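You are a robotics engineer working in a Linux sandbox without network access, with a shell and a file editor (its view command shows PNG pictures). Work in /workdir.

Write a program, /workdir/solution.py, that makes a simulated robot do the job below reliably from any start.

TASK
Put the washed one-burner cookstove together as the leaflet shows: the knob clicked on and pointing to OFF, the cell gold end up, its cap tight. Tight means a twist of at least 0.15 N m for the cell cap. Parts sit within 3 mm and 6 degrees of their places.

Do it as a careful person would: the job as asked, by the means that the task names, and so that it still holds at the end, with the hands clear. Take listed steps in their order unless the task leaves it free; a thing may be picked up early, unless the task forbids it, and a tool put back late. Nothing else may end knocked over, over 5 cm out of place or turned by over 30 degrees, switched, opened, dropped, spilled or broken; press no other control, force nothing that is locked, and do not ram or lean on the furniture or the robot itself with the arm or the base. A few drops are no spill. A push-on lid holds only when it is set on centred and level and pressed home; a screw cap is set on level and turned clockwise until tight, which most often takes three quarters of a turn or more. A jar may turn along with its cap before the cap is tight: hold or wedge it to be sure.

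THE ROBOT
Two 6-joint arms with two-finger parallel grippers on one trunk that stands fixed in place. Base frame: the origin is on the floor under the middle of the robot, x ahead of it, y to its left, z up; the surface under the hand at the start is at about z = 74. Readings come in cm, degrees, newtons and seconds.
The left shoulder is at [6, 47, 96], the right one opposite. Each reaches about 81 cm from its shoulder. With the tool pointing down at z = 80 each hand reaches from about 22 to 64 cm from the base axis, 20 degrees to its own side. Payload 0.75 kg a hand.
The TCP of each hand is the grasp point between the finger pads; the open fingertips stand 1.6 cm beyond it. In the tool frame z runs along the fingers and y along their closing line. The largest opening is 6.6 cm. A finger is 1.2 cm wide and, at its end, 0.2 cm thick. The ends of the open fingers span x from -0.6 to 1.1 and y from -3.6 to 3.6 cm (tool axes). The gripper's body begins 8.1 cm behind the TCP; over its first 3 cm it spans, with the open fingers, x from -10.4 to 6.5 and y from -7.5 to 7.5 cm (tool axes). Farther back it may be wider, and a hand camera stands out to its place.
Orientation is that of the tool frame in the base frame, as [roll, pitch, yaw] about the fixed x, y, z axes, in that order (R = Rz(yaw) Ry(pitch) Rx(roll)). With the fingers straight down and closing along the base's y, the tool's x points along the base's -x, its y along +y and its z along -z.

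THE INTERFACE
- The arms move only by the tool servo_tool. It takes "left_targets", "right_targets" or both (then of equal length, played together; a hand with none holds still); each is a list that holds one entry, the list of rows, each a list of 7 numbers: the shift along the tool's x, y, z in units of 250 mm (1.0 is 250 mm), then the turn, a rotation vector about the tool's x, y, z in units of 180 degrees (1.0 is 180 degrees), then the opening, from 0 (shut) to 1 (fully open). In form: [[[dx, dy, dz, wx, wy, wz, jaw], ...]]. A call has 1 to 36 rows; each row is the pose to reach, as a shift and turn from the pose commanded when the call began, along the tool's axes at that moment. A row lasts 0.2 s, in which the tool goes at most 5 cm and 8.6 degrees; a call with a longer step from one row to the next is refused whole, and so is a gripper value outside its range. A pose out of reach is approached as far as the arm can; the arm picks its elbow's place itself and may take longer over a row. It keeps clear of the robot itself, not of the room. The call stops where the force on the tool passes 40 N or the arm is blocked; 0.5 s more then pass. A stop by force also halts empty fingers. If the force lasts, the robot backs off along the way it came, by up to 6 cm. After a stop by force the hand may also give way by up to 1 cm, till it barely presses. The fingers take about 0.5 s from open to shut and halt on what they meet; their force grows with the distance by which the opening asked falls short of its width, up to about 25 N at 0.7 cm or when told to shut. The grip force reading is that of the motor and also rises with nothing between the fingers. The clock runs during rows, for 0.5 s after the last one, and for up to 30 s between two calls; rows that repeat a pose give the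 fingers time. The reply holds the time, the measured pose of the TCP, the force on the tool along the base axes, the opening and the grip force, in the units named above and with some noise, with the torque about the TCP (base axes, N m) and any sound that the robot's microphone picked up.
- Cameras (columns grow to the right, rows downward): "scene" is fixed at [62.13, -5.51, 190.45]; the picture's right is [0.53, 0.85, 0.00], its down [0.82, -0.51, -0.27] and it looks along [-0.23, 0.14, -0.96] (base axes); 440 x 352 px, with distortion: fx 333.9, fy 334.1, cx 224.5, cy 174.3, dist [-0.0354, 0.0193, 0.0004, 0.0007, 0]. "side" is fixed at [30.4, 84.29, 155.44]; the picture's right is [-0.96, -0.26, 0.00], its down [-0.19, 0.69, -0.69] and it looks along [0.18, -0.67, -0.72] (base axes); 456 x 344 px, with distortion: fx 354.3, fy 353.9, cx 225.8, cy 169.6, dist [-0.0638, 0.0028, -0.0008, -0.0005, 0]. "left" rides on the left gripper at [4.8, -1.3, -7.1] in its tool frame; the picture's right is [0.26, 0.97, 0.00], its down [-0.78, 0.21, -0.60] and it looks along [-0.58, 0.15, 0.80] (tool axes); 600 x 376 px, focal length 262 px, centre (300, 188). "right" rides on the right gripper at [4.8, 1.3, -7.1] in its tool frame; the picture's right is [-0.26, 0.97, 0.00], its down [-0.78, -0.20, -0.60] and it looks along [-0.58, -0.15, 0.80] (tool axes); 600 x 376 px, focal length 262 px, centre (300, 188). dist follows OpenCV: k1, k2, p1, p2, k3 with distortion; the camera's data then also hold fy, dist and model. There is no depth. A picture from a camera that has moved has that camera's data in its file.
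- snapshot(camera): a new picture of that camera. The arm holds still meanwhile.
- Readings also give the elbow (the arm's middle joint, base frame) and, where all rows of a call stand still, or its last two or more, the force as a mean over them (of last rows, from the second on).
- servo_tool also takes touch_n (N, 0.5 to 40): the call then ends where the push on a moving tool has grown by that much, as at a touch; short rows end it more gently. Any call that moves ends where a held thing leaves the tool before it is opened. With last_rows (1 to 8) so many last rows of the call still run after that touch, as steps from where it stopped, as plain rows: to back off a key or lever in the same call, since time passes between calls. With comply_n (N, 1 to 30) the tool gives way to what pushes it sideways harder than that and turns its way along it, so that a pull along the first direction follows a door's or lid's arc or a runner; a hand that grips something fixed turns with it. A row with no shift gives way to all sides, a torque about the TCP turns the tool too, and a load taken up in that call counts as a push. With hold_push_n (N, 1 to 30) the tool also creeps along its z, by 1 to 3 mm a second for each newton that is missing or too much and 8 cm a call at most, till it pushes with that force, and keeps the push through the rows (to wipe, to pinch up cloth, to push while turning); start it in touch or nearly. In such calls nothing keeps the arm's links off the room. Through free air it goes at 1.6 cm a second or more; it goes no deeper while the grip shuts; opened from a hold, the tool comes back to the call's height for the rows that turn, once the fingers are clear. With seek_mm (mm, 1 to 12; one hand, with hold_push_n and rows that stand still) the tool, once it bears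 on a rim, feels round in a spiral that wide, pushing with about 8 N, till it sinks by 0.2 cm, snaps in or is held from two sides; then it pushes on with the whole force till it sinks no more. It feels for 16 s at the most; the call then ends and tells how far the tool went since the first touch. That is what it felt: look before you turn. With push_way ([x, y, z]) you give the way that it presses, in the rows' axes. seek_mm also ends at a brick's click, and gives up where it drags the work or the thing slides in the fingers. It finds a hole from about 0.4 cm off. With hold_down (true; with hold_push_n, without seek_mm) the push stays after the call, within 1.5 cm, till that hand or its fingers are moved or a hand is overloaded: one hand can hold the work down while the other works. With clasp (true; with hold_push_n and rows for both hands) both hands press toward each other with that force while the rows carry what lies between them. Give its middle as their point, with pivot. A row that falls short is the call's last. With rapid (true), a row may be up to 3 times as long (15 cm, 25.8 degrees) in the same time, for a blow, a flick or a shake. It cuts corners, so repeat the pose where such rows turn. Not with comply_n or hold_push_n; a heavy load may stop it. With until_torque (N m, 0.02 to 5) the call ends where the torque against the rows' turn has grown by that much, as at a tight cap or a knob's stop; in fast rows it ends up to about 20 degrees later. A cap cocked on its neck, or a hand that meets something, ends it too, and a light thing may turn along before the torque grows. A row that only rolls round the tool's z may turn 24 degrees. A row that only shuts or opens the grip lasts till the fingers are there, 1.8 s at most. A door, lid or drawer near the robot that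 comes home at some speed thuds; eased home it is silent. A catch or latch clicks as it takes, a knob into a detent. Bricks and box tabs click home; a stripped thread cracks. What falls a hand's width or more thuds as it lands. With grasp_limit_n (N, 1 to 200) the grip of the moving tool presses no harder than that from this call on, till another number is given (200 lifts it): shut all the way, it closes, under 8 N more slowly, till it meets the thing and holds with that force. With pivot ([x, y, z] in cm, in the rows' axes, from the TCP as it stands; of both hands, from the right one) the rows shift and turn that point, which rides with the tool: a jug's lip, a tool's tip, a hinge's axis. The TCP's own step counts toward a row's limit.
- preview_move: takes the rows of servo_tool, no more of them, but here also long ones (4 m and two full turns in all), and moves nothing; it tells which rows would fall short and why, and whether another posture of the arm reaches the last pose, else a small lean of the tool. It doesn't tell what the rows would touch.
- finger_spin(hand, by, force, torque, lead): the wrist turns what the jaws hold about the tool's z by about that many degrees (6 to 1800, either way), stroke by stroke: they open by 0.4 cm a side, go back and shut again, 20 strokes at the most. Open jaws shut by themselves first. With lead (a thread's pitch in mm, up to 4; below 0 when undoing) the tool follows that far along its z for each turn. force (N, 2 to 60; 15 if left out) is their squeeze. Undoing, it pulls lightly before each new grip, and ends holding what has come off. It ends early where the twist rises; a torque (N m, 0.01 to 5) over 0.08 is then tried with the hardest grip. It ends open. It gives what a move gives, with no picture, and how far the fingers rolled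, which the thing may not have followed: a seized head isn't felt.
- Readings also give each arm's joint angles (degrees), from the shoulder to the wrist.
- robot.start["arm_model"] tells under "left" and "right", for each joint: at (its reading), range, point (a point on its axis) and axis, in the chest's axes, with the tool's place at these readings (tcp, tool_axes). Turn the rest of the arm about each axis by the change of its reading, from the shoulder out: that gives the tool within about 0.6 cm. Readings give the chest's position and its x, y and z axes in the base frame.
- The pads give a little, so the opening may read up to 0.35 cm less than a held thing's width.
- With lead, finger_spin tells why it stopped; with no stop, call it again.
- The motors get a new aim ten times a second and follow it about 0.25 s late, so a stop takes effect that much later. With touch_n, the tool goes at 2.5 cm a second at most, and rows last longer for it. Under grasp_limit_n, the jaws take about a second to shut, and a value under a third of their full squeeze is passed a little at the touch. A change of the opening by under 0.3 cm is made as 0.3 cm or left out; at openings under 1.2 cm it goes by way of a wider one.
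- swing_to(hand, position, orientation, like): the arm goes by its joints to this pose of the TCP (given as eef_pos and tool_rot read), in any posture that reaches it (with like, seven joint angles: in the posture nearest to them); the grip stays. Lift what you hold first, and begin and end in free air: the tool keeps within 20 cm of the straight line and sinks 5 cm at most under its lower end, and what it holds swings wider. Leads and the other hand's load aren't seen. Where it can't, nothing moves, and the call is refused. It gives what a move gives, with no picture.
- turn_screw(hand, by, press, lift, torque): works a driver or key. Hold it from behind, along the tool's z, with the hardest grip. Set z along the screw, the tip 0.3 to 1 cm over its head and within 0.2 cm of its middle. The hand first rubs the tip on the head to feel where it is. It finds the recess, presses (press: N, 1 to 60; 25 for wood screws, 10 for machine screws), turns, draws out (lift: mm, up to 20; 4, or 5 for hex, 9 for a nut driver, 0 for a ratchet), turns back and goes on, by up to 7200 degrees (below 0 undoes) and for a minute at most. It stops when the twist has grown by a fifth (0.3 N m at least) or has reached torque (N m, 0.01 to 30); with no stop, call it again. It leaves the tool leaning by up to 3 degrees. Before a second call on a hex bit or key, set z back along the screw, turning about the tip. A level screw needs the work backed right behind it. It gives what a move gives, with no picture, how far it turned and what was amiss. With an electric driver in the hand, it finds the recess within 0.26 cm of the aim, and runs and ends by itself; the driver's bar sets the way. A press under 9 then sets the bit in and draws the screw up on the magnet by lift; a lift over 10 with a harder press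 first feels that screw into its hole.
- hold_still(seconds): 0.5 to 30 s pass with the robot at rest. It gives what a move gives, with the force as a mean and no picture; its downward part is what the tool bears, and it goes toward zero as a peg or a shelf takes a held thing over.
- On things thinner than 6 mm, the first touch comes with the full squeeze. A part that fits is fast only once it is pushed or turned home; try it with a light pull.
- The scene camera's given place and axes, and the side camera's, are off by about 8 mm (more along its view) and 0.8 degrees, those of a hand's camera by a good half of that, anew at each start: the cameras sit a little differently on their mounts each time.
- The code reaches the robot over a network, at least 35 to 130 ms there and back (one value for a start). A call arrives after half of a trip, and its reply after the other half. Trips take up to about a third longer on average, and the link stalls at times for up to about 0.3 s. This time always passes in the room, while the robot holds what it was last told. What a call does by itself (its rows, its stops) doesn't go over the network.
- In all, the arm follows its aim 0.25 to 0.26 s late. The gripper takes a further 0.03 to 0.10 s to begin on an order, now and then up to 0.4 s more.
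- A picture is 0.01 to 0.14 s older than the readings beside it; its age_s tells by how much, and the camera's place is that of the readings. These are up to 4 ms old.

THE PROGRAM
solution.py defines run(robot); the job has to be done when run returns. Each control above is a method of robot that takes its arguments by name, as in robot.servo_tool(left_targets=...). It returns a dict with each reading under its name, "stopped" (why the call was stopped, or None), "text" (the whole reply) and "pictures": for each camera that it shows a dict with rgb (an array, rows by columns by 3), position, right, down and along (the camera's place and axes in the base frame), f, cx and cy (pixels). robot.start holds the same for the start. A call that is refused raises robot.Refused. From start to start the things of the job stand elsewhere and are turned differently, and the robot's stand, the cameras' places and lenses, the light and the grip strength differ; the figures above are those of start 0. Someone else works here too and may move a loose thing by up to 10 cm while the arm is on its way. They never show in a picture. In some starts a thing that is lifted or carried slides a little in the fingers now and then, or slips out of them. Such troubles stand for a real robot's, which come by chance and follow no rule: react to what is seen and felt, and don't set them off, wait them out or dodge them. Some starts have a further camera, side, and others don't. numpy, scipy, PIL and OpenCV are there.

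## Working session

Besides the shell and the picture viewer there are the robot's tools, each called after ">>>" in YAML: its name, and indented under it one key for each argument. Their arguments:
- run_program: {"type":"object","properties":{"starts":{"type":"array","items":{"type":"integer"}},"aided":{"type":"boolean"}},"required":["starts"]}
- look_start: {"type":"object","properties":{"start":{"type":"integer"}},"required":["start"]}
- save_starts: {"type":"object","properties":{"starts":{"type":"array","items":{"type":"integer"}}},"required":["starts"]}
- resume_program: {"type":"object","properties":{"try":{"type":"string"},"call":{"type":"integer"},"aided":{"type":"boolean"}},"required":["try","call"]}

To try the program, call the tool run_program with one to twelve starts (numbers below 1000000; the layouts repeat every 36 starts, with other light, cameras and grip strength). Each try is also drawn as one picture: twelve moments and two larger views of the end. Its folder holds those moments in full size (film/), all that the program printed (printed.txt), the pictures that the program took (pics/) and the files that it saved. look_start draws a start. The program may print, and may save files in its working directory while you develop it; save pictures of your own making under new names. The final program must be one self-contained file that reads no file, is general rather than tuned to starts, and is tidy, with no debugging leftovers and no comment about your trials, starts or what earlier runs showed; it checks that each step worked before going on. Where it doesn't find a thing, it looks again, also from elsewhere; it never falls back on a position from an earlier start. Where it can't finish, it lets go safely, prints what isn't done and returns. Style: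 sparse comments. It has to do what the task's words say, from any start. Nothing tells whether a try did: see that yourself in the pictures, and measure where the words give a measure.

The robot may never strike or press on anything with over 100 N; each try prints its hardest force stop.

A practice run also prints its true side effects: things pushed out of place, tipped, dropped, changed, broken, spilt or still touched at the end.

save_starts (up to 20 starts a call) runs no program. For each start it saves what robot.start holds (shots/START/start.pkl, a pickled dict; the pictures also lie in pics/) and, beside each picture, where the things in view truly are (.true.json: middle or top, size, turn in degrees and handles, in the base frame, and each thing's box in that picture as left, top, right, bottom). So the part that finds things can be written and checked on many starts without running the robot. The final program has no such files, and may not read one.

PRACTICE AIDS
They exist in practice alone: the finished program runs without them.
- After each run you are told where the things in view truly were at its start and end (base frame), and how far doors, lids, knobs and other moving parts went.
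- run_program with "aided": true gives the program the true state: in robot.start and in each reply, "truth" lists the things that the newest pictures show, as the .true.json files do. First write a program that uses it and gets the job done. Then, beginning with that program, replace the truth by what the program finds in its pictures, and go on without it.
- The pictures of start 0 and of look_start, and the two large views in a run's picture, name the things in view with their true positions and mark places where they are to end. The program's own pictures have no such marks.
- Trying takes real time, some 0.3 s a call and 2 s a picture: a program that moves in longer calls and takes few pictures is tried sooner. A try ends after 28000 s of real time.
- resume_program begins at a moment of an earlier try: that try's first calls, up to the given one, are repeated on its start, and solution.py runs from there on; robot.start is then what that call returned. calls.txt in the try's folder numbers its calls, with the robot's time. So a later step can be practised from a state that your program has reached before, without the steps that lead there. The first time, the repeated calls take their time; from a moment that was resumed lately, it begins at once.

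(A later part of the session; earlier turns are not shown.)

```bash
cd /workdir && cat src/d_arm.py src/e_scene.py
```

```text
# ---------------------------------------------------------------- the arms

UPPER_ARM, ELBOW_SET, FOREARM, HAND = 30.585, 11.225, 30., 19.97
LOWEST = np.array([-120, -95, 24, -130, 13, -168])
HIGHEST = np.array([120, 67, 168, 130, 121, 168])
WANDER = np.array([.15, .2, .25, .35, .35, .4])
DOWN = np.diag([-1., 1, -1])


class Setback(Exception):
    """A step went wrong in a way that a fresh look and another try may mend."""


class Lost(Setback):
    """A part is not where it was thought to be."""


class Arm:
    """One arm. A posture is its six joint angles as read; a pose is that of the TCP where it truly is."""

    def __init__(self, robot, name):
        self.robot, self.name = robot, name
        self.side = 1 if name == 'left' else -1
        self.shoulder = np.add(robot.start['chest position'], robot.start['arm_model'][name]['point'][1]).round(1)
        # What the readings are off by: a shift, a turn of the tool, lasting joint offsets and passing ones.
        self.error = np.zeros(18)
        self.doubt = np.diag(np.r_[1.5, 1.5, .6, 2.5, 2.5, 2.5, 1, 1, 1.5, 2, 2, 2, WANDER] ** 2)
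        self.friction = np.array([[-.15, -.3, -.2, -.15, -.3, -.25], [.15, .5, .35, .2, .25, .2]])
        self.jaw, self.load, self.grip, self.q, self.other = OPENING, None, None, None, None
        self.out_of_step, self.heard_snap = True, False
        self.note(robot.start)
        self.ordered, self.mount = self.read, self.find_mount()

    def note(self, reply):
        self.reply = reply
        self.read = pose(self.reading('eef_pos'), Rotation.from_euler('xyz', self.reading('tool_rot'), True).as_matrix())
        self.width = self.reading('gripper_width')
        self.heard_snap |= any(sound in str(reply.get('heard')) for sound in ('snap', 'click'))
        before, self.q = self.q, self.joints(self.read)
        if before is not None:
            kept = np.exp(-.1 - np.abs(self.q - before).max() / 40)
            fade = np.r_[np.ones(12), np.full(6, kept)]
            self.error *= fade
            self.doubt = self.doubt * np.outer(fade, fade) + np.diag(np.r_[np.zeros(12), WANDER ** 2 * (1 - kept ** 2)])
        self.carry_load()

    def carry_load(self):
        if self.load:
            self.load.T = self.pose() @ self.grip

    def reading(self, what):
        return np.array(self.reply[f'{self.name}_{what}'], float)

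    def forward(self, q):
        base = turn(Z, q[0])
        forearm = base @ turn(Y, q[1] + q[2])
        R = forearm @ turn(Z, q[3]) @ turn(Y, q[4]) @ turn(Z, q[5])
        upper = base @ turn(Y, q[1] + ELBOW_SET)
        return pose(self.shoulder + UPPER_ARM * upper[:, 2] + FOREARM * forearm[:, 2] + HAND * R[:, 2], R)

    def joints(self, T):
        wrist = T[:3, 3] - HAND * T[:3, 2] - self.shoulder
        span, slope, waist = np.linalg.norm(wrist), heading((wrist[2], np.hypot(*wrist[:2]))), heading(wrist)
        up, down = (np.degrees(np.arccos(np.clip((a * a + span * span - b * b) / (2 * a * span), -1, 1)))
                    for a, b in ((UPPER_ARM, FOREARM), (FOREARM, UPPER_ARM)))
        W = (turn(Z, waist) @ turn(Y, slope + down)).T @ T[:3, :3]
        return np.array([waist, slope - up - ELBOW_SET, up + down + ELBOW_SET, heading(W[:, 2]),
                         heading((W[2, 2], np.hypot(*W[:2, 2]))), heading((-W[2, 0], W[2, 1]))])

    def pose(self, q=None, error=None):
        q, error = self.q if q is None else q, self.error if error is None else error
        return pose(error[:3]) @ self.forward(q + error[6:12] + error[12:]) @ pose(R=turn(error[3:6], 1))

    def posture(self, T):
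        error = self.error
        return self.joints(pose(-error[:3]) @ T @ pose(R=turn(error[3:6], -1))) - error[6:12] - error[12:]

    def camera_slopes(self):
        here = self.pose() @ self.mount
        return np.stack([offset(self.pose(error=self.error + .01 * e) @ self.mount, here) / .01 for e in np.eye(18)], 1)

    def camera_doubt(self):
        J = self.camera_slopes()
        return J @ self.doubt @ J.T + give(.02, .06)

    def learn(self, camera):
        """Takes in where a fit has found this arm's camera to be."""
        gain = self.doubt @ self.camera_slopes().T @ camera.knowledge
        self.doubt = self.doubt - gain @ (self.camera_doubt() - camera.doubt) @ gain.T
        for _ in range(2):
            self.error = self.error + gain @ offset(camera.thing.T, self.pose() @ self.mount)
        self.carry_load()

    def fingers(self, T):
        return [Body('finger', FINGERS[side], T @ pose(Y * side * self.width / 2)) for side in FINGERS]

    def find_mount(self):
        """How the camera sits on the hand, from where it sees the fingers."""
        view, fingers = View(self.robot.start['pictures'][self.name]), self.fingers(pose())
        view.T = pose((4.8, -1.27 * self.side, -7.1), (inv(self.read) @ view.T)[:3, :3])
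        starts = [pose(np.multiply(way, (.7, .6, .9))) @ view.T for way in itertools.product((-1, 0, 1), repeat=3)]
        best_fit(starts, give((.45, .4, .6), .3), view, [(view, f) for f in fingers], fingers, (28, 20, 12, 6, 3, 2, 2))
        return view.T

    def view(self):
        view = View(self.robot.snapshot(camera=self.name)['pictures'][self.name])
        view.T, view.riders = self.pose() @ self.mount, self.fingers(inv(self.mount))
        return view

    def reaches(self, T, spare=0):
        q = self.posture(T)
        return (q > LOWEST + spare).all() and (q < HIGHEST - spare).all()

    def holds(self, part):
        return self.jaw == 0 and max(part.width - .5, .08) < self.width < part.width + .35

    def send(self, orders, **options):
        for first in range(0, len(orders), 36):
            steps = [inv(self.ordered) @ T for T in orders[first:first + 36]]
            rows = [[*(T[:3, 3] / 25).tolist(), *(turn_vector(T[:3, :3]) / 180).tolist(), float(self.jaw / OPENING)]
                    for T in steps]
            self.note(self.robot.servo_tool(**{f'{self.name}_targets': [rows]}, **options))
            self.ordered = orders[first + len(rows) - 1]
            if self.reply['stopped']:
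                self.other.note(self.reply)
                for arm in (self, self.other):
                    arm.ordered, arm.out_of_step = arm.read, True
                raise Setback(self.reply['stopped'])

    def drag(self, q, rising):
        """How far each joint's order has to run ahead of it, against its friction and the arm's weight."""
        upper, forearm = np.sin(np.radians([q[1] + ELBOW_SET, q[1] + q[2]]))
        weight = np.array([0, upper + .45 * forearm, .36 * forearm, 0, 0, 0])
        return np.where(rising, self.friction[1] - .65 * weight, self.friction[0] - 1.95 * weight)

    def follow(self, postures, **options):
        lead, last, orders = self.joints(self.ordered) - self.q, self.q, []
        for q in postures:
            moving = np.abs(q - last) > .03
            wanted = np.where(moving, self.drag(q, q > last), lead)
            lead = lead + np.clip(wanted - lead, -1.2, 1.2)
            last = np.where(moving, q, last)
            orders.append(self.forward(q + lead))
        self.send(orders, **options)

    def sweep(self, *postures, pace=1.):
        """Goes by the joints through these postures, easing in and out."""
        knots = np.array([self.q, *postures])
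        fine = np.vstack([np.linspace(a, b, 8, endpoint=False) for a, b in zip(knots, knots[1:])] + [knots[-1]])
        poses = [self.forward(q) for q in fine]
        steps = np.array([offset(b, a) for a, b in zip(poses, poses[1:])])
        rows = np.r_[0, np.cumsum(np.max([np.linalg.norm(steps[:, :3], axis=1) / 3.6, np.linalg.norm(steps[:, 3:], axis=1) / 6.5,
                                          np.abs(np.diff(fine, axis=0)).max(1) / 10], axis=0))] / pace
        speed = np.convolve(np.ones(int(rows[-1]) + 1), np.ones(3))
        at = np.cumsum(speed) / speed.sum() * rows[-1]
        self.follow(np.stack([np.interp(at, rows, column) for column in fine.T], 1))

    def glide(self, T, step=.5):
        """Goes straight, at about step cm a row, and ends slowly."""
        start, first = self.pose(), self.q
        way = offset(T, start)
        rows = int(max(np.linalg.norm(way[:3]), np.linalg.norm(way[3:]) / 4) / step) + 1
        speed = np.convolve(np.ones(rows), (2, 2, 1))
        self.follow([self.posture(nudged(start, way * s)) for s in np.cumsum(speed) / speed.sum()])
        rising = self.q > first
        surprise = self.joints(self.ordered) - self.q - self.drag(self.q, rising)
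        self.friction[rising.astype(int), range(6)] += np.clip(surprise, -.6, .6) * .4 * (abs(self.q - first) > .3)

    def trim(self, point, goal, within):
        """Brings a point that rides with the tool to its goal; the last bit is left to the wrist, which sticks least."""
        for _ in range(6):
            here = carry(self.pose(), point)
            miss = goal - here
            if abs(miss[2]) > .2 or np.hypot(*miss[:2]) > .35:
                self.glide(pose(miss) @ self.pose())
            elif np.hypot(*miss[:2]) > within:
                wrist = np.eye(6)[3:5]
                slopes = np.stack([carry(self.pose(self.q + w), point) - here for w in wrist], 1)[:2]
                change = np.linalg.solve(slopes.T @ slopes + .005 * np.eye(2), slopes.T @ miss[:2]) @ wrist
                order = self.joints(self.ordered)
                slack = self.q + self.drag(self.q, change > 0) - order
                change += slack * (slack * change > 0) * (abs(change) > .1)
                self.send([self.forward(order + s * change) for s in (.4, .7, .9)])
            else:
                return

    def lower(self, goal):
        """Lowers the load toward a pose till it bears on something; gives how high over that pose it stays."""
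        height, stalls = self.load.T[2, 3] - goal[2, 3], 0
        while stalls < (2 if height > .3 else 1) and height > -.6:
            step = np.clip(height + .3, .5, .7) + .2 * stalls
            self.glide(raised(goal, height - step) @ inv(self.grip), step=.25)
            before, height = height, self.load.T[2, 3] - goal[2, 3]
            stalls = stalls + 1 if before - height < step - .35 else 0
        self.relax()
        return height

    def press(self, depth):
        """Bears down harder, by about 10 N for each cm, with a slight wiggle and giving way sideways."""
        shift = np.r_[.012 * self.reading('wrist_force')[:2], -depth]
        self.send([nudged(self.ordered, np.r_[shift * s, 2.5 * np.sin(2 * np.pi * s) * Z]) for s in np.arange(1, 9) / 8])

    def relax(self):
        """Orders the pose in which the hand stays where it is and pushes nothing."""
        order, rest = self.joints(self.ordered), self.q + (self.drag(self.q, True) + self.drag(self.q, False)) / 2
        self.send([self.forward(q) for q in np.linspace(order, rest, 4)[1:]])

    def twist(self, centre, degrees):
        """Turns clockwise about a vertical axis, bearing down lightly; gives the torque that is left then (N m)."""
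        start = self.pose()
        self.follow([self.posture(raised(turned_about(start, centre, turn(Z, -degrees * s)), -.2 * s))
                     for s in np.linspace(0, 1, int(abs(degrees) / 7) + 2)[1:]])
        return -self.reading('moment') @ self.read[:3, 2]

    def set_jaw(self, width, **options):
        self.jaw = min(width, OPENING)
        self.send([self.ordered] * 3, **options)

    def fall_in_step(self):
        """After a stop the ordered pose is only roughly known; a swing on the spot sets it anew."""
        if self.out_of_step:
            try:
                T = self.read
                self.note(self.robot.swing_to(hand=self.name, position=self.reading('eef_pos').tolist(),
                                              orientation=self.reading('tool_rot').tolist(),
                                              like=self.reading('joint angles').tolist()))
                self.ordered, self.out_of_step = T, bool(self.reply['stopped'])
            except self.robot.Refused:
                pass


# ---------------------------------------------------------------- finding things

SEEN = .36
NEAR, WIDE = (10, 5, 3, 2), (24, 14, 8, 5, 3, 2)
CELL = .5
GRID = np.stack(np.meshgrid(np.arange(10, 90, CELL), np.arange(-70, 78, CELL), indexing='ij'), -1)
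KERNEL = np.stack(np.meshgrid(*[np.arange(-50, 50.1, CELL)] * 2, indexing='ij'), -1)


def grown(mask):
    return cv2.dilate(mask.astype(np.uint8), np.ones((3, 3))) > 0


class Survey:
    """Where a view shows a material that the known bodies don't account for, and how far it sees."""

    def __init__(self, view, bodies):
        self.view = view
        pixels = np.stack(np.meshgrid(*(np.arange(0, n, 2.) for n in view.size)), -1)
        depth, material, owner = (a.reshape(pixels.shape[:2]) for a in cast(
            view.fingers() + bodies, view.T[:3, 3], view.rays(pixels.reshape(-1, 2))))
        blind = (owner >= 0) & (owner < len(view.riders)) | (material == OTHER) & bool(bodies)
        self.depth = np.where(grown(blind), 0, depth)
        tone, plain = tones(view.rgb[::2, ::2]), np.isin(material, (WOOD, BENCH, STEEL))
        if plain.sum() > 500:
            tone -= np.median(tone[plain] - TONE[material[plain]], axis=0)
        else:
            tone -= np.median(tone[tone[..., 0] > np.percentile(tone[..., 0], 35)], axis=0) - TONE[OTHER]
        odds = {m: (1 + (((tone - TONE[m]) / SPREAD[m]) ** 2).sum(-1) / 10) ** -8 / SPREAD[m].prod()
                for m in (DARK, STEEL, WOOD, STAIN, BENCH, BRASS, RED, BLUE)}
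        total = sum(odds.values())
        self.likeness = {m: chance / total * ~grown(material == m) for m, chance in odds.items()}

    def sample(self, points, materials):
        pixels, away = self.view.project(points), np.linalg.norm(points - self.view.T[:3, 3], axis=-1)
        column, row = np.moveaxis(np.clip(pixels + 1, 0, self.view.size - 1).astype(int) // 2, -1, 0)
        weight = self.view.shows(pixels) * (self.depth[row, column] > away - .3) * 30 / np.maximum(away, 20)
        return sum(self.likeness[m][row, column] for m in materials) * weight, weight


def shares(surveys, materials, heights, *masks):
    """For each mask laid on each place of the grid, the share of it that looks like these materials."""
    points = np.dstack([GRID, np.broadcast_to(heights, GRID.shape[:2])])
    like, seen = np.sum([s.sample(points, materials) for s in surveys], axis=0)
    return [cv2.filter2D(like, -1, mask / mask.sum(), borderType=cv2.BORDER_CONSTANT)
            / (cv2.filter2D(seen, -1, mask / mask.sum(), borderType=cv2.BORDER_CONSTANT) + .08) for mask in masks]


def peaks(score, count, least):
    score = score.copy()
    for _ in range(count):
        at = np.unravel_index(score.argmax(), score.shape)
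        if score[at] < least:
            return
        yield at
        score[np.linalg.norm(GRID - GRID[at], axis=-1) < 3] = 0


def dullness(cell, views):
    """How far the end of the cell that should be gold falls short of that colour."""
    points = carry(cell.T, cell.solids[1].circle(.9, 4.5, 12)[0])
    yellowness = [tones(view.colours(view.project(points)[None]))[..., 2] for view in views]
    return max(0, .23 - np.percentile(yellowness, 85))


def credit(trial):
    """A part that may as well be standing is not taken to be overturned."""
    quality, T = trial
    return quality + .06 * T[2, 2]


class Scene:
    """Where everything is thought to be."""

    def __init__(self):
        self.board, self.stove = Body('board', BOARD), Body('stove', STOVE)
        self.bench, self.leaflet = Body('bench', WORKBENCH), Body('leaflet', LEAFLET)
        self.stand = Body('stand', ROBOT_STAND, pose())
        self.parts = parts_in_order()

    def bodies(self, *without):
        return [b for b in (self.board, self.stove, self.bench, self.leaflet, self.stand, *self.parts)
                if b.T is not None and b not in without]

    def set_board(self, T):
        self.board.T = self.bench.T = self.leaflet.T = T
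        self.stove.T = T @ STOVE_ON_BOARD

    def find_board(self, view):
        surveys, top, best = [Survey(view, [])], BENCH_Z + BOARD_THICKNESS, (0, None)
        for yaw in range(-20, 21, 4):
            x, y = np.moveaxis(KERNEL @ turn(Z, yaw)[:2, :2], -1, 0)
            outside = np.maximum(abs(x) - 16.5, abs(y) - 41)
            stove = np.maximum(abs(x - 1) - 14, abs(y) - 12.5)
            inner, outer = shares(surveys, [WOOD], top, (abs(outside + 3) < 3) & (stove > 4), abs(outside - 2) < 2)
            steel, beside = shares(surveys, [STEEL], top + STOVE_HEIGHT, stove < 0, abs(stove - 1.5) < 1.5)
            score = inner - outer + (steel - beside) / 2
            for at in peaks(score, 1, max(best[0], .5)):
                best = score[at], pose((*GRID[at], top), turn(Z, yaw))
        if best[0]:
            self.set_board(best[1])
            for reaches in ((5,), (3, 2)):
                fit([(view, self.board)], [Free(self.board, give((1, 1, .001), (.001, .001, 3)))], self.bodies(), reaches)
                self.set_board(self.board.T)
        return best[0] > 0

    def take_bearings(self, arm, view):
        """The first fit of a hand's camera, which may be far off what its arm reads."""
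        starts = [nudged(arm.pose(), np.r_[0, 0, 0, 4 * axis]) @ arm.mount for axis in (0 * Z, X, Y, Z, -X, -Y, -Z)]
        quality, camera = best_fit(starts, arm.camera_doubt(), view, [(view, self.board), (view, self.stove)],
                                   self.bodies(), (24, 16, 8, 4, 2))
        if quality > .45:
            arm.learn(camera)
        return quality > .45

    def seat(self, part):
        return raised(self.stove.T @ part.seat, -min(part.sunk, part.travel))

    def ground(self, places):
        """The height of the stove, board or bench at these places."""
        points = np.concatenate([places, 0 * places[..., :1]], -1)
        x, y, _ = np.moveaxis(carry(inv(self.board.T), points), -1, 0)
        u, v, _ = np.moveaxis(carry(inv(self.stove.T), points), -1, 0)
        return (BENCH_Z + BOARD_THICKNESS * ((abs(x) < 16.5) & (abs(y) < 41))
                + STOVE_HEIGHT * ((abs(u + 4) < 14) & (abs(v) < 12.5)))

    def place_camera(self, arm, view):
        """Fits the view to the stove, the parts on it and the board, and tells how well. The stove may have slid."""
        fitted = [(part, inv(self.stove.T) @ part.T) for part in self.parts if part.fitted]
        pairs = [(view, body) for body in (self.board, self.stove, *(part for part, _ in fitted))]
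        doubt, expected, fingers, bodies = arm.camera_doubt(), view.T, view.riders, self.bodies(arm.load)
        if arm.load:
            view.riders = fingers + [Body('load', arm.load.solids, inv(arm.mount) @ arm.grip)]
        J = np.vstack([Outline(*pair, bodies).slopes(view.T[:3, 3]) for pair in pairs])
        wide = np.clip(3 * np.sqrt(((J @ doubt) * J).sum(1).max(initial=0)), 16, 45)
        trials = []
        for reaches in ((9, 5, 3), (wide, wide / 2, 8, 5, 3)):
            view.T = expected
            trials.append((agreement(fit(pairs, [Free(view, doubt * (1 + 3 * len(trials)))], bodies, reaches)), view.T))
            if trials[-1][0] > .7:
                break
        view.T = expected
        frees = [Free(view, doubt), Free(self.stove, give((.04, .04, .001), (.001, .001, .1)))]
        frees += [Free(part, give(.04, (.4, .4, 2))) for part, _ in fitted]
        view.T = winner(trials)[1]
        quality = agreement(fit(pairs, frees, bodies, (3, 2)))
        if quality > .35:
            arm.learn(frees[0])
        else:
            view.T, self.stove.T = expected, frees[1].prior
        for part, on_stove in fitted:
            part.T = self.stove.T @ on_stove
        view.riders = fingers
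        return quality

    def refit(self, part, views, doubt, reaches):
        """Fits a part to the views; tells how well it agrees with them."""
        quality = agreement(fit([(view, part) for view in views], [Free(part, doubt)], self.bodies(), reaches))
        buried = -self.board.distance(carry(part.T, part.corners)).min()
        return quality - .2 * max(0, buried - .3) - (dullness(part, views) if part.name == 'cell' else 0)

    def confirm(self, part, views, expected, doubt, wide):
        """Takes a part to be near its expected pose, unless a wider search from where it was does clearly better."""
        trials = []
        for part.T, spread, reaches, favour in ((expected, doubt, NEAR, .08), (expected, wide, NEAR, 0), (part.T, wide, WIDE, 0)):
            quality = self.refit(part, views, spread, reaches)
            trials.append((quality + favour, quality, part.T))
        _, quality, part.T = winner(trials)
        return quality

    def place_load(self, arm, view):
        """Finds how a part lies in the fingers, between which it can slide and swivel."""
        part, tool = arm.load, arm.pose()
        lever = part.T[:3, 3] - carry(tool, TIP - .5 * Z)
        quality = self.confirm(part, [view], part.T, give(.05, (.4, .8, .4), tool[:3, :3], lever),
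                               give((.4, .05, .4), (3, 8, 3), tool[:3, :3], lever))
        arm.grip = inv(tool) @ part.T
        return quality

    def set_down(self, part, views, reaches=(3, 2, 2)):
        """Fits a loose part so that it rests on something, and squarely if it seems nearly so."""
        up = part.T[:3, 2]
        square = min((Z, -Z, unit(up * (1, 1, 0) + 1e-6 * X)), key=lambda way: angle(up, way))
        slant = 4 if angle(up, square) > (7 if square[2] else 12) else .05
        if slant < 1:
            part.T = turned_about(part.T, part.middle(), turn_onto(up, square))
        corners, eye = carry(part.T, part.corners), part.middle() + 200 * Z
        rays, foot = unit(corners - eye), corners[corners[:, 2].argmin()]
        gaps = np.r_[eye[2] + cast(self.bodies(part), eye, rays)[0] * rays[:, 2], BENCH_Z] - foot[2]
        lever = part.T[:3, 3] - foot
        part.T = raised(part.T, gaps[np.abs(gaps).argmin()])
        return self.refit(part, views, give((.4, .4, .02), (slant, slant, 5), lever=lever), reaches)

    def settle(self, part, views, *searches):
        """Fits a loose part where it is, and also freely with each of these searches; keeps the best."""
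        start = part.T
        trials = [(self.set_down(part, views, (8, 5, 3, 2)) + .03, part.T)]
        for reaches in searches:
            part.T = start
            trials.append((self.refit(part, views, self.vague(part), reaches) - .15, part.T))
            trials.append((self.set_down(part, views), part.T))
        if part.name == 'knob':
            part.T = winner(trials)[1] @ pose(R=turn(Z, 180))
            trials.append((self.set_down(part, views), part.T))
        quality, part.T = winner(trials)
        return quality

    def check_seat(self, part, views):
        """Finds out whether a part that was put on its seat sits there; tells how well it is seen."""
        seat = self.seat(part)
        spin = heading((inv(seat) @ part.T)[:3, 0])
        quality = self.confirm(part, views, seat @ pose(R=turn(Z, spin)), give((.2, .2, .01), (.05, .05, 3)),
                               give(.4, 25 / part.radius, lever=part.T[:3, 3] - part.middle()))
        part.fitted = quality > SEEN and self.judge_seat(part)
        return quality

    def judge_seat(self, part):
        seat = self.seat(part)
        off = inv(seat) @ part.T
        shift = carry(off, Z * part.height / 2) - Z * part.height / 2
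        part.fitted = (np.hypot(*shift[:2]) < .24 and abs(shift[2] + .3) < .6 and angle(off[:3, 2], Z) < 5
                       and (not part.period or abs(wrap(heading(off[:3, 0]), part.period)) < 4))
        if part.fitted:
            part.T = seat @ pose(shift * (1, 1, 0), turn(Z, heading(off[:3, 0])))
        return part.fitted

    def spots(self, part, surveys):
        """The places that have the colour and about the size of a part."""
        r = np.linalg.norm(KERNEL, axis=-1)
        inner, outer, height = part.patch
        like, around = shares(surveys, part.materials, self.ground(GRID) + height,
                              (r >= inner) & (r <= outer), abs(r - part.radius - 1.9) < .7)
        return [GRID[at] for at in peaks(like - around, 6, .2)]

    def laid(self, part, place, R):
        low = (part.corners @ R.T)[:, 2].min()
        return pose((*place - R[:2, 2] * part.height / 2, self.ground(place) - low), R)

    def guess(self, part, place, surveys, tilts):
        """The best pose of a part near a place, and how well it agrees with the pictures."""
        point = np.r_[place, self.ground(place) + part.patch[2]] + part.patch[1] * np.array([X, Y, -X, -Y])
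        surveys = sorted(surveys, key=lambda s: -s.sample(point, part.materials)[1].sum())[:3]
        views, trials = [s.view for s in surveys], []
        for tilt in tilts:
            for way, spin in itertools.product(range(0, 360, 360 if tilt % 180 == 0 else 90 if tilt < 30 else 45),
                                               np.linspace(0, part.period, 6 if part.period else 1, endpoint=False)):
                part.T = self.laid(part, place, turn(turn(Z, way) @ X, tilt) @ turn(Z, spin))
                trials.append((self.refit(part, views[:2], self.vague(part), (8, 4)), part.T))
        finals = []
        for _, part.T in sorted(trials, key=credit, reverse=True)[:3]:
            finals.append((self.settle(part, views, (5, 3, 2)), part.T))
        part.T = None
        return max(finals, key=credit)

    def vague(self, part):
        return give(1, np.array([50, 50, 120]) / part.radius, lever=part.T[:3, 3] - part.middle())

    def with_its_kind(self, T, part):
        """A hint between parts that look alike: those of the burner dry on the side where their stands are."""
        return (carry(inv(self.board.T), T[:3, 3])[1] > 0) == (not part.seat[:2, 3].any())

    def find_parts(self, views, wanted):
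        """Looks for the wanted parts in the views, first standing or leaning, then lying in any way."""
        for tilts, enough in (((0,), .7), ((0, 25), .66), ((0, 25, 55, 90, 125, 160, 180), .5)):
            missing = [part for part in wanted if part.T is None]
            if not missing:
                break
            surveys = [Survey(view, self.bodies()) for view in views]
            guesses = [(*self.guess(part, place, surveys, tilts), part)
                       for part in missing for place in self.spots(part, surveys)]
            for quality, T, part in sorted(guesses, key=lambda guess: -guess[0] - .1 * self.with_its_kind(*guess[1:])):
                middle = carry(T, Z * part.height / 2)
                taken = any(p.T is not None and p.materials & part.materials and np.hypot(*(p.middle() - middle)[:2]) < 2.5
                            for p in missing)
                if part.T is None and quality > enough and not taken:
                    part.T = T
```

```bash
cd /workdir && cat src/f_plan.py
```

```text
# ---------------------------------------------------------------- planning

def box_points(*spans, gap=1.4):
    axes = [np.linspace(a, b, int(np.ceil((b - a) / gap)) + 1) for a, b in spans]
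    return np.array([p for p in itertools.product(*axes) if any(v in span for v, span in zip(p, spans))])


def hand_points(side, jaw):
    """Points on the hand, and the room that each of them needs."""
    blade = np.array([np.linspace(a, b, 12) for a, b in zip(*np.split(FINGERS[1][0].corners, 2))]).reshape(-1, 3)
    one = np.vstack([blade, FINGER_ROOT]) + Y * jaw / 2
    points = np.vstack([one, one * (1, -1, 1), HAND_BODY, HAND_CAMERA * (1, -side, 1)])
    return points, np.interp(-points[:, 2], (-1.6, 6), (.05, .75))


FINGER_ROOT = box_points((-2.6, 3), (.6, 3), (-6.4, -5))
HAND_CAMERA = box_points((4.2, 6.4), (.4, 2.4), (-8.8, -6.8))
HAND_BODY = np.vstack([box_points((-2.6, 2.6), (-7.5, 7.5), (-10.6, -7.9)),
                       box_points((-10.4, -5), (-2.4, 2.4), (-14, -10.1)),
                       box_points((-4.5, 3), (-3, 3), (-22, -12), gap=2.6)])
STANDOFF = 3.5
HOVER = 1.3
SHORT = .35
SLACK = .25
PLAY = 1.5
REGRIP_COST = 8.


def leaning(way, tilt):
    return turn(Z, way) @ turn(Y, -tilt) @ DOWN


def backed(T, distance):
    return T @ pose(-distance * Z)


def jaw_for(part):
    return min(part.width + PLAY, OPENING)


def droop(part):
    return part.radius / 2


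def holds(part):
    """The ways to take a part: how awkward each is, and the tool's pose in the part's frame."""
    def pinch(tilt, x=0):
        R = leaning(0, tilt)
        tip = (x + .35 * R[0, 2], 0, part.tips + .5 * abs(R[0, 2]))
        return pose(tip - R @ TIP, R)

    if part.name == 'drip dish':
        turns = [leaning(0, 33) @ turn(Z, spin) for spin in (90, -90)]
        return [(0, pose((-6.52, 0, part.tips) - R @ TIP, R)) for R in turns]
    tilts = (0, 6, 12, 18, 24, 30, 35, 40, 45, -10, -20, -30, -40, -50, -60)
    ways = [((tilt / 22) ** 2, pinch(tilt, -4.5 * (part.name == 'pan support'))) for tilt in tilts]
    if part.name == 'knob':
        ways += [(cost, pose(R=turn(Z, 180)) @ hold) for cost, hold in ways]
    return ways


class Planner:
    """Chooses hands, grips and ways that are in reach and clear of the scene."""

    def __init__(self, scene, arms):
        self.scene, self.arms, self.failed_grips = scene, arms, []

    def room(self, arm, T, jaw, without=None, loaded=False):
        points, needs = hand_points(arm.side, jaw)
        if loaded:
            points = np.vstack([points, carry(arm.grip, arm.load.corners)])
            needs = np.r_[needs, np.zeros(len(points) - len(needs))]
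        points = carry(T, points)
        return min((body.distance(points) - needs).min() for body in self.scene.bodies(without))

    def strain(self, arm, T, slack=0):
        q = arm.posture(T)
        spare = np.minimum(q - LOWEST, HIGHEST - q)
        if spare.min() < -10 * slack:
            return np.inf
        failures = sum(np.linalg.norm(offset(T, grip) / np.repeat((3, 20), 3)) < 1 for grip in self.failed_grips)
        return ((np.clip(1 - spare / 16, 0, 1) ** 2).sum() * 3 + (q[3] / 60) ** 2 + (q[5] / 130) ** 2
                + (max(0, angle(T[:3, 2], -Z) - 40) / 8) ** 2 + bool(arm.load) * abs(q[5] - arm.q[5]) / 200 + 2 * failures)

    def best_turn(self, arm, part, T, hold, lift, slack=0):
        """Of the poses that hold a part at T in this way, the easiest: its cost and the tool's pose."""
        options = []
        for spin in range(0, 360, part.period or 15):
            tool = T @ pose(R=turn(Z, spin)) @ hold
            if tool[2, 2] < -.3 and arm.reaches(tool, -10 * slack):
                poses = tool, raised(tool, lift), backed(tool, STANDOFF)
                options.append((max(self.strain(arm, T, slack) for T in poses), tool))
        best = np.inf, None
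        for strain, tool in sorted(options, key=lambda option: option[0]):
            if strain >= best[0]:
                break
            room = self.room(arm, tool, jaw_for(part), part)
            if room > -slack:
                wide = min(self.room(arm, backed(tool, d), jaw_for(part) + .6, part) for d in (.7, STANDOFF))
                cost = strain + 5 * max(0, .5 - wide)
                if wide > -.25 - slack and cost < best[0]:
                    best = cost, tool
        return best

    def landing(self, arm, part, goal, hold, depth, slack=0):
        """How the arm best sets a held part on a goal: the cost and the part's pose. The dish may land edge first."""
        out = unit(hold[:3, 2] * (1, 1, 0))
        for tilt in (0, 4, 7, 10, 12) if part.name == 'drip dish' else (0,):
            tipped = turned_about(hold, -6.2 * out, turn(np.cross(out, Z), tilt))
            cost, tool = self.best_turn(arm, part, raised(goal, SHORT), tipped, depth + HOVER - SHORT, slack)
            if tool is not None:
                return cost, raised(tool, -SHORT) @ inv(hold)
        return np.inf, None

    def first_landing(self, arm, targets):
        for target, slack in itertools.product(targets, (0, 2 * SLACK)):
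            _, goal = self.landing(arm, arm.load, target[0], inv(arm.grip), target[1], slack)
            if goal is not None:
                return target, goal
        raise Setback('it lies badly in the fingers')

    def rests(self, part):
        """Where a part can be put down to be taken anew, by either hand, and how deep it goes in there."""
        if part.name == 'drip dish':
            return []
        if part.name == 'pan support':
            return [(self.scene.seat(part) @ pose(R=turn(Z, yaw)), part.depth) for yaw in (30, 45, 60)]
        yaws = OFF + np.array((0, -40, 40, -140, 140) if part.period else (0,))
        poses = [self.scene.stove.T @ pose((-14.8, y, 0), turn(Z, yaw)) for y in (-2.2, 1) for yaw in yaws]
        others = self.scene.bodies(part, self.scene.stove)
        return [(T, 0) for T in poses if all(b.distance(carry(T, part.corners)).min() > .6 for b in others)]

    def route(self, part, T, slack):
        """The cost of getting a part from T to its seat, and the first move on that route."""
        ways = [(arm, hold) for arm in self.arms for _, hold in holds(part)]
        awkward = np.array([cost for _ in self.arms for cost, _ in holds(part)])
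        taking = [self.best_turn(arm, part, T, hold, part.lift, slack) for arm, hold in ways]
        take = awkward + [cost for cost, _ in taking]
        put = np.array([self.landing(arm, part, self.scene.seat(part), hold, part.depth)[0] for arm, hold in ways])
        options = [((take + put).min(), (take + put).argmin(), None)]
        if options[0][0] > REGRIP_COST:
            for rest, depth in self.rests(part):
                there = np.array([self.best_turn(arm, part, rest, hold, depth + HOVER)[0] if useful else np.inf
                                  for (arm, hold), useful in zip(ways, np.isfinite(np.minimum(take, put)))])
                options.append(((take + there).min() + (there + awkward + put).min() + REGRIP_COST,
                                (take + there).argmin(), (rest, depth)))
        cost, k, rest = cheapest(options)
        return cost, ways[k][0], taking[k][1], rest

    def move(self, part):
        """The next move of a part: the arm, the tool's pose to take it, the grip that results, and the part's rest,
        or None for its seat. Where room is short the hand comes askew, and the closing fingers square the part up."""
        pinched, righting = carry(part.T, Z * (part.tips + .5)), unit(np.cross(part.T[:3, 2], Z))
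        for (skew, slack), axis in itertools.product(((12, 0), (20, SLACK)), (0 * Z, Z, -Z, righting / 2)):
            squared = turned_about(part.T, pinched, turn(axis, skew))
            cost, arm, tool, rest = self.route(part, squared, slack)
            if np.isfinite(cost):
                return arm, tool, inv(tool) @ squared, rest
        raise Lost('no grip in reach takes it to its seat')

    def upright_grip(self, part):
        """The arm and the tool's pose that take a part most nearly from above."""
        options = [(4 * awkward + cost, arm, tool) for arm in self.arms for awkward, hold in holds(part)
                   for cost, tool in [self.best_turn(arm, part, part.T, hold, 0)]]
        cost, arm, tool = cheapest(options)
        if np.isinf(cost):
            raise Setback('it is out of reach')
        return arm, tool

    def stroke(self, part):
        """The arm and the tool's pose from which a part can be turned far clockwise, and by how many degrees."""
        options = []
        for arm, (awkward, hold) in itertools.product(self.arms, holds(part)[:5]):
            tools = [part.T @ pose(R=turn(Z, -spin)) @ hold for spin in range(0, 360, 10)]
            strains = [max(self.strain(arm, T), self.strain(arm, backed(T, STANDOFF))) for T in tools]
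            free = [np.isfinite(strain) and self.room(arm, T, jaw_for(part), part) > 0 for T, strain in zip(tools, strains)]
            for first in range(36):
                span = 10 * ((free[first:] + free[:first] + [False]).index(False) - 1)
                options.append((span - 60 * awkward - 10 * min(strains), arm, tools[first], span))
        _, arm, tool, span = winner(options)
        if span < 30:
            raise Setback('it is out of reach')
        return arm, tool, span

    def lifted(self, arm, T, height):
        """The posture with the TCP at least that high, drawn in as far as its reach asks."""
        T = raised(T, max(0, height - T[2, 3]))
        wrist = backed(T, HAND)[:3, 3] - arm.shoulder - arm.error[:3]
        excess = max(0, np.hypot(*wrist[:2]) - np.sqrt(59.3 ** 2 - wrist[2] ** 2))
        return np.clip(arm.posture(pose(-excess * unit(wrist * (1, 1, 0))) @ T), LOWEST, HIGHEST)

    def way(self, arm, goal):
        """Postures that lead to the goal over whatever stands between, with room for a load to droop."""
        start, end, options = arm.pose(), arm.posture(goal), []
        low = min(start[2, 3], goal[2, 3])
        for height in (None, *np.arange(low + 2, max(low + 8, 104), 2.5)):
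            knots = [self.lifted(arm, T, height) for T in (start, goal) if height] + [end]
            poses = [arm.pose(q) for a, b in zip([arm.q] + knots, knots)
                     for q in np.linspace(a, b, int(np.abs((b - a) * (1, 1, 1, .4, .4, .3)).max() / 1.5) + 2)]
            rooms = np.array([self.room(arm, T, max(arm.jaw, arm.width), arm.load, bool(arm.load)) for T in poses])
            gone = np.r_[0, np.cumsum([np.linalg.norm(b[:2, 3] - a[:2, 3]) for a, b in zip(poses, poses[1:])])]
            needed = np.minimum(1.6, np.minimum(rooms[0] + .25 * gone, rooms[-1] + .25 * (gone[-1] - gone)) - .3)
            options.append(((rooms - needed).min(), height))
            if options[-1][0] > 0:
                break
        height, spare = winner(options)[1], droop(arm.load) if arm.load else 0
        return [self.lifted(arm, T, height + spare) for T in (start, goal) if height] + [end]

    def viewpoint(self, arm, point, distance, way):
        """A pose from which the camera sees a point between the fingers, looking about that way."""
        options = []
        for swerve, tilt in itertools.product(range(-60, 61, 20), (-20, -10, 0, 10, 20, 30)):
            R = leaning(way + swerve, tilt)
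            T = pose(point - R @ (TIP + unit(TIP - arm.mount[:3, 3]) * distance), R)
            options.append((self.strain(arm, T) + (swerve / 25) ** 2 + (tilt / 15 + .4) ** 2, T))
        for cost, T in sorted(options, key=lambda option: option[0]):
            if np.isfinite(cost) and self.room(arm, T, OPENING) > 1.2:
                return T
```

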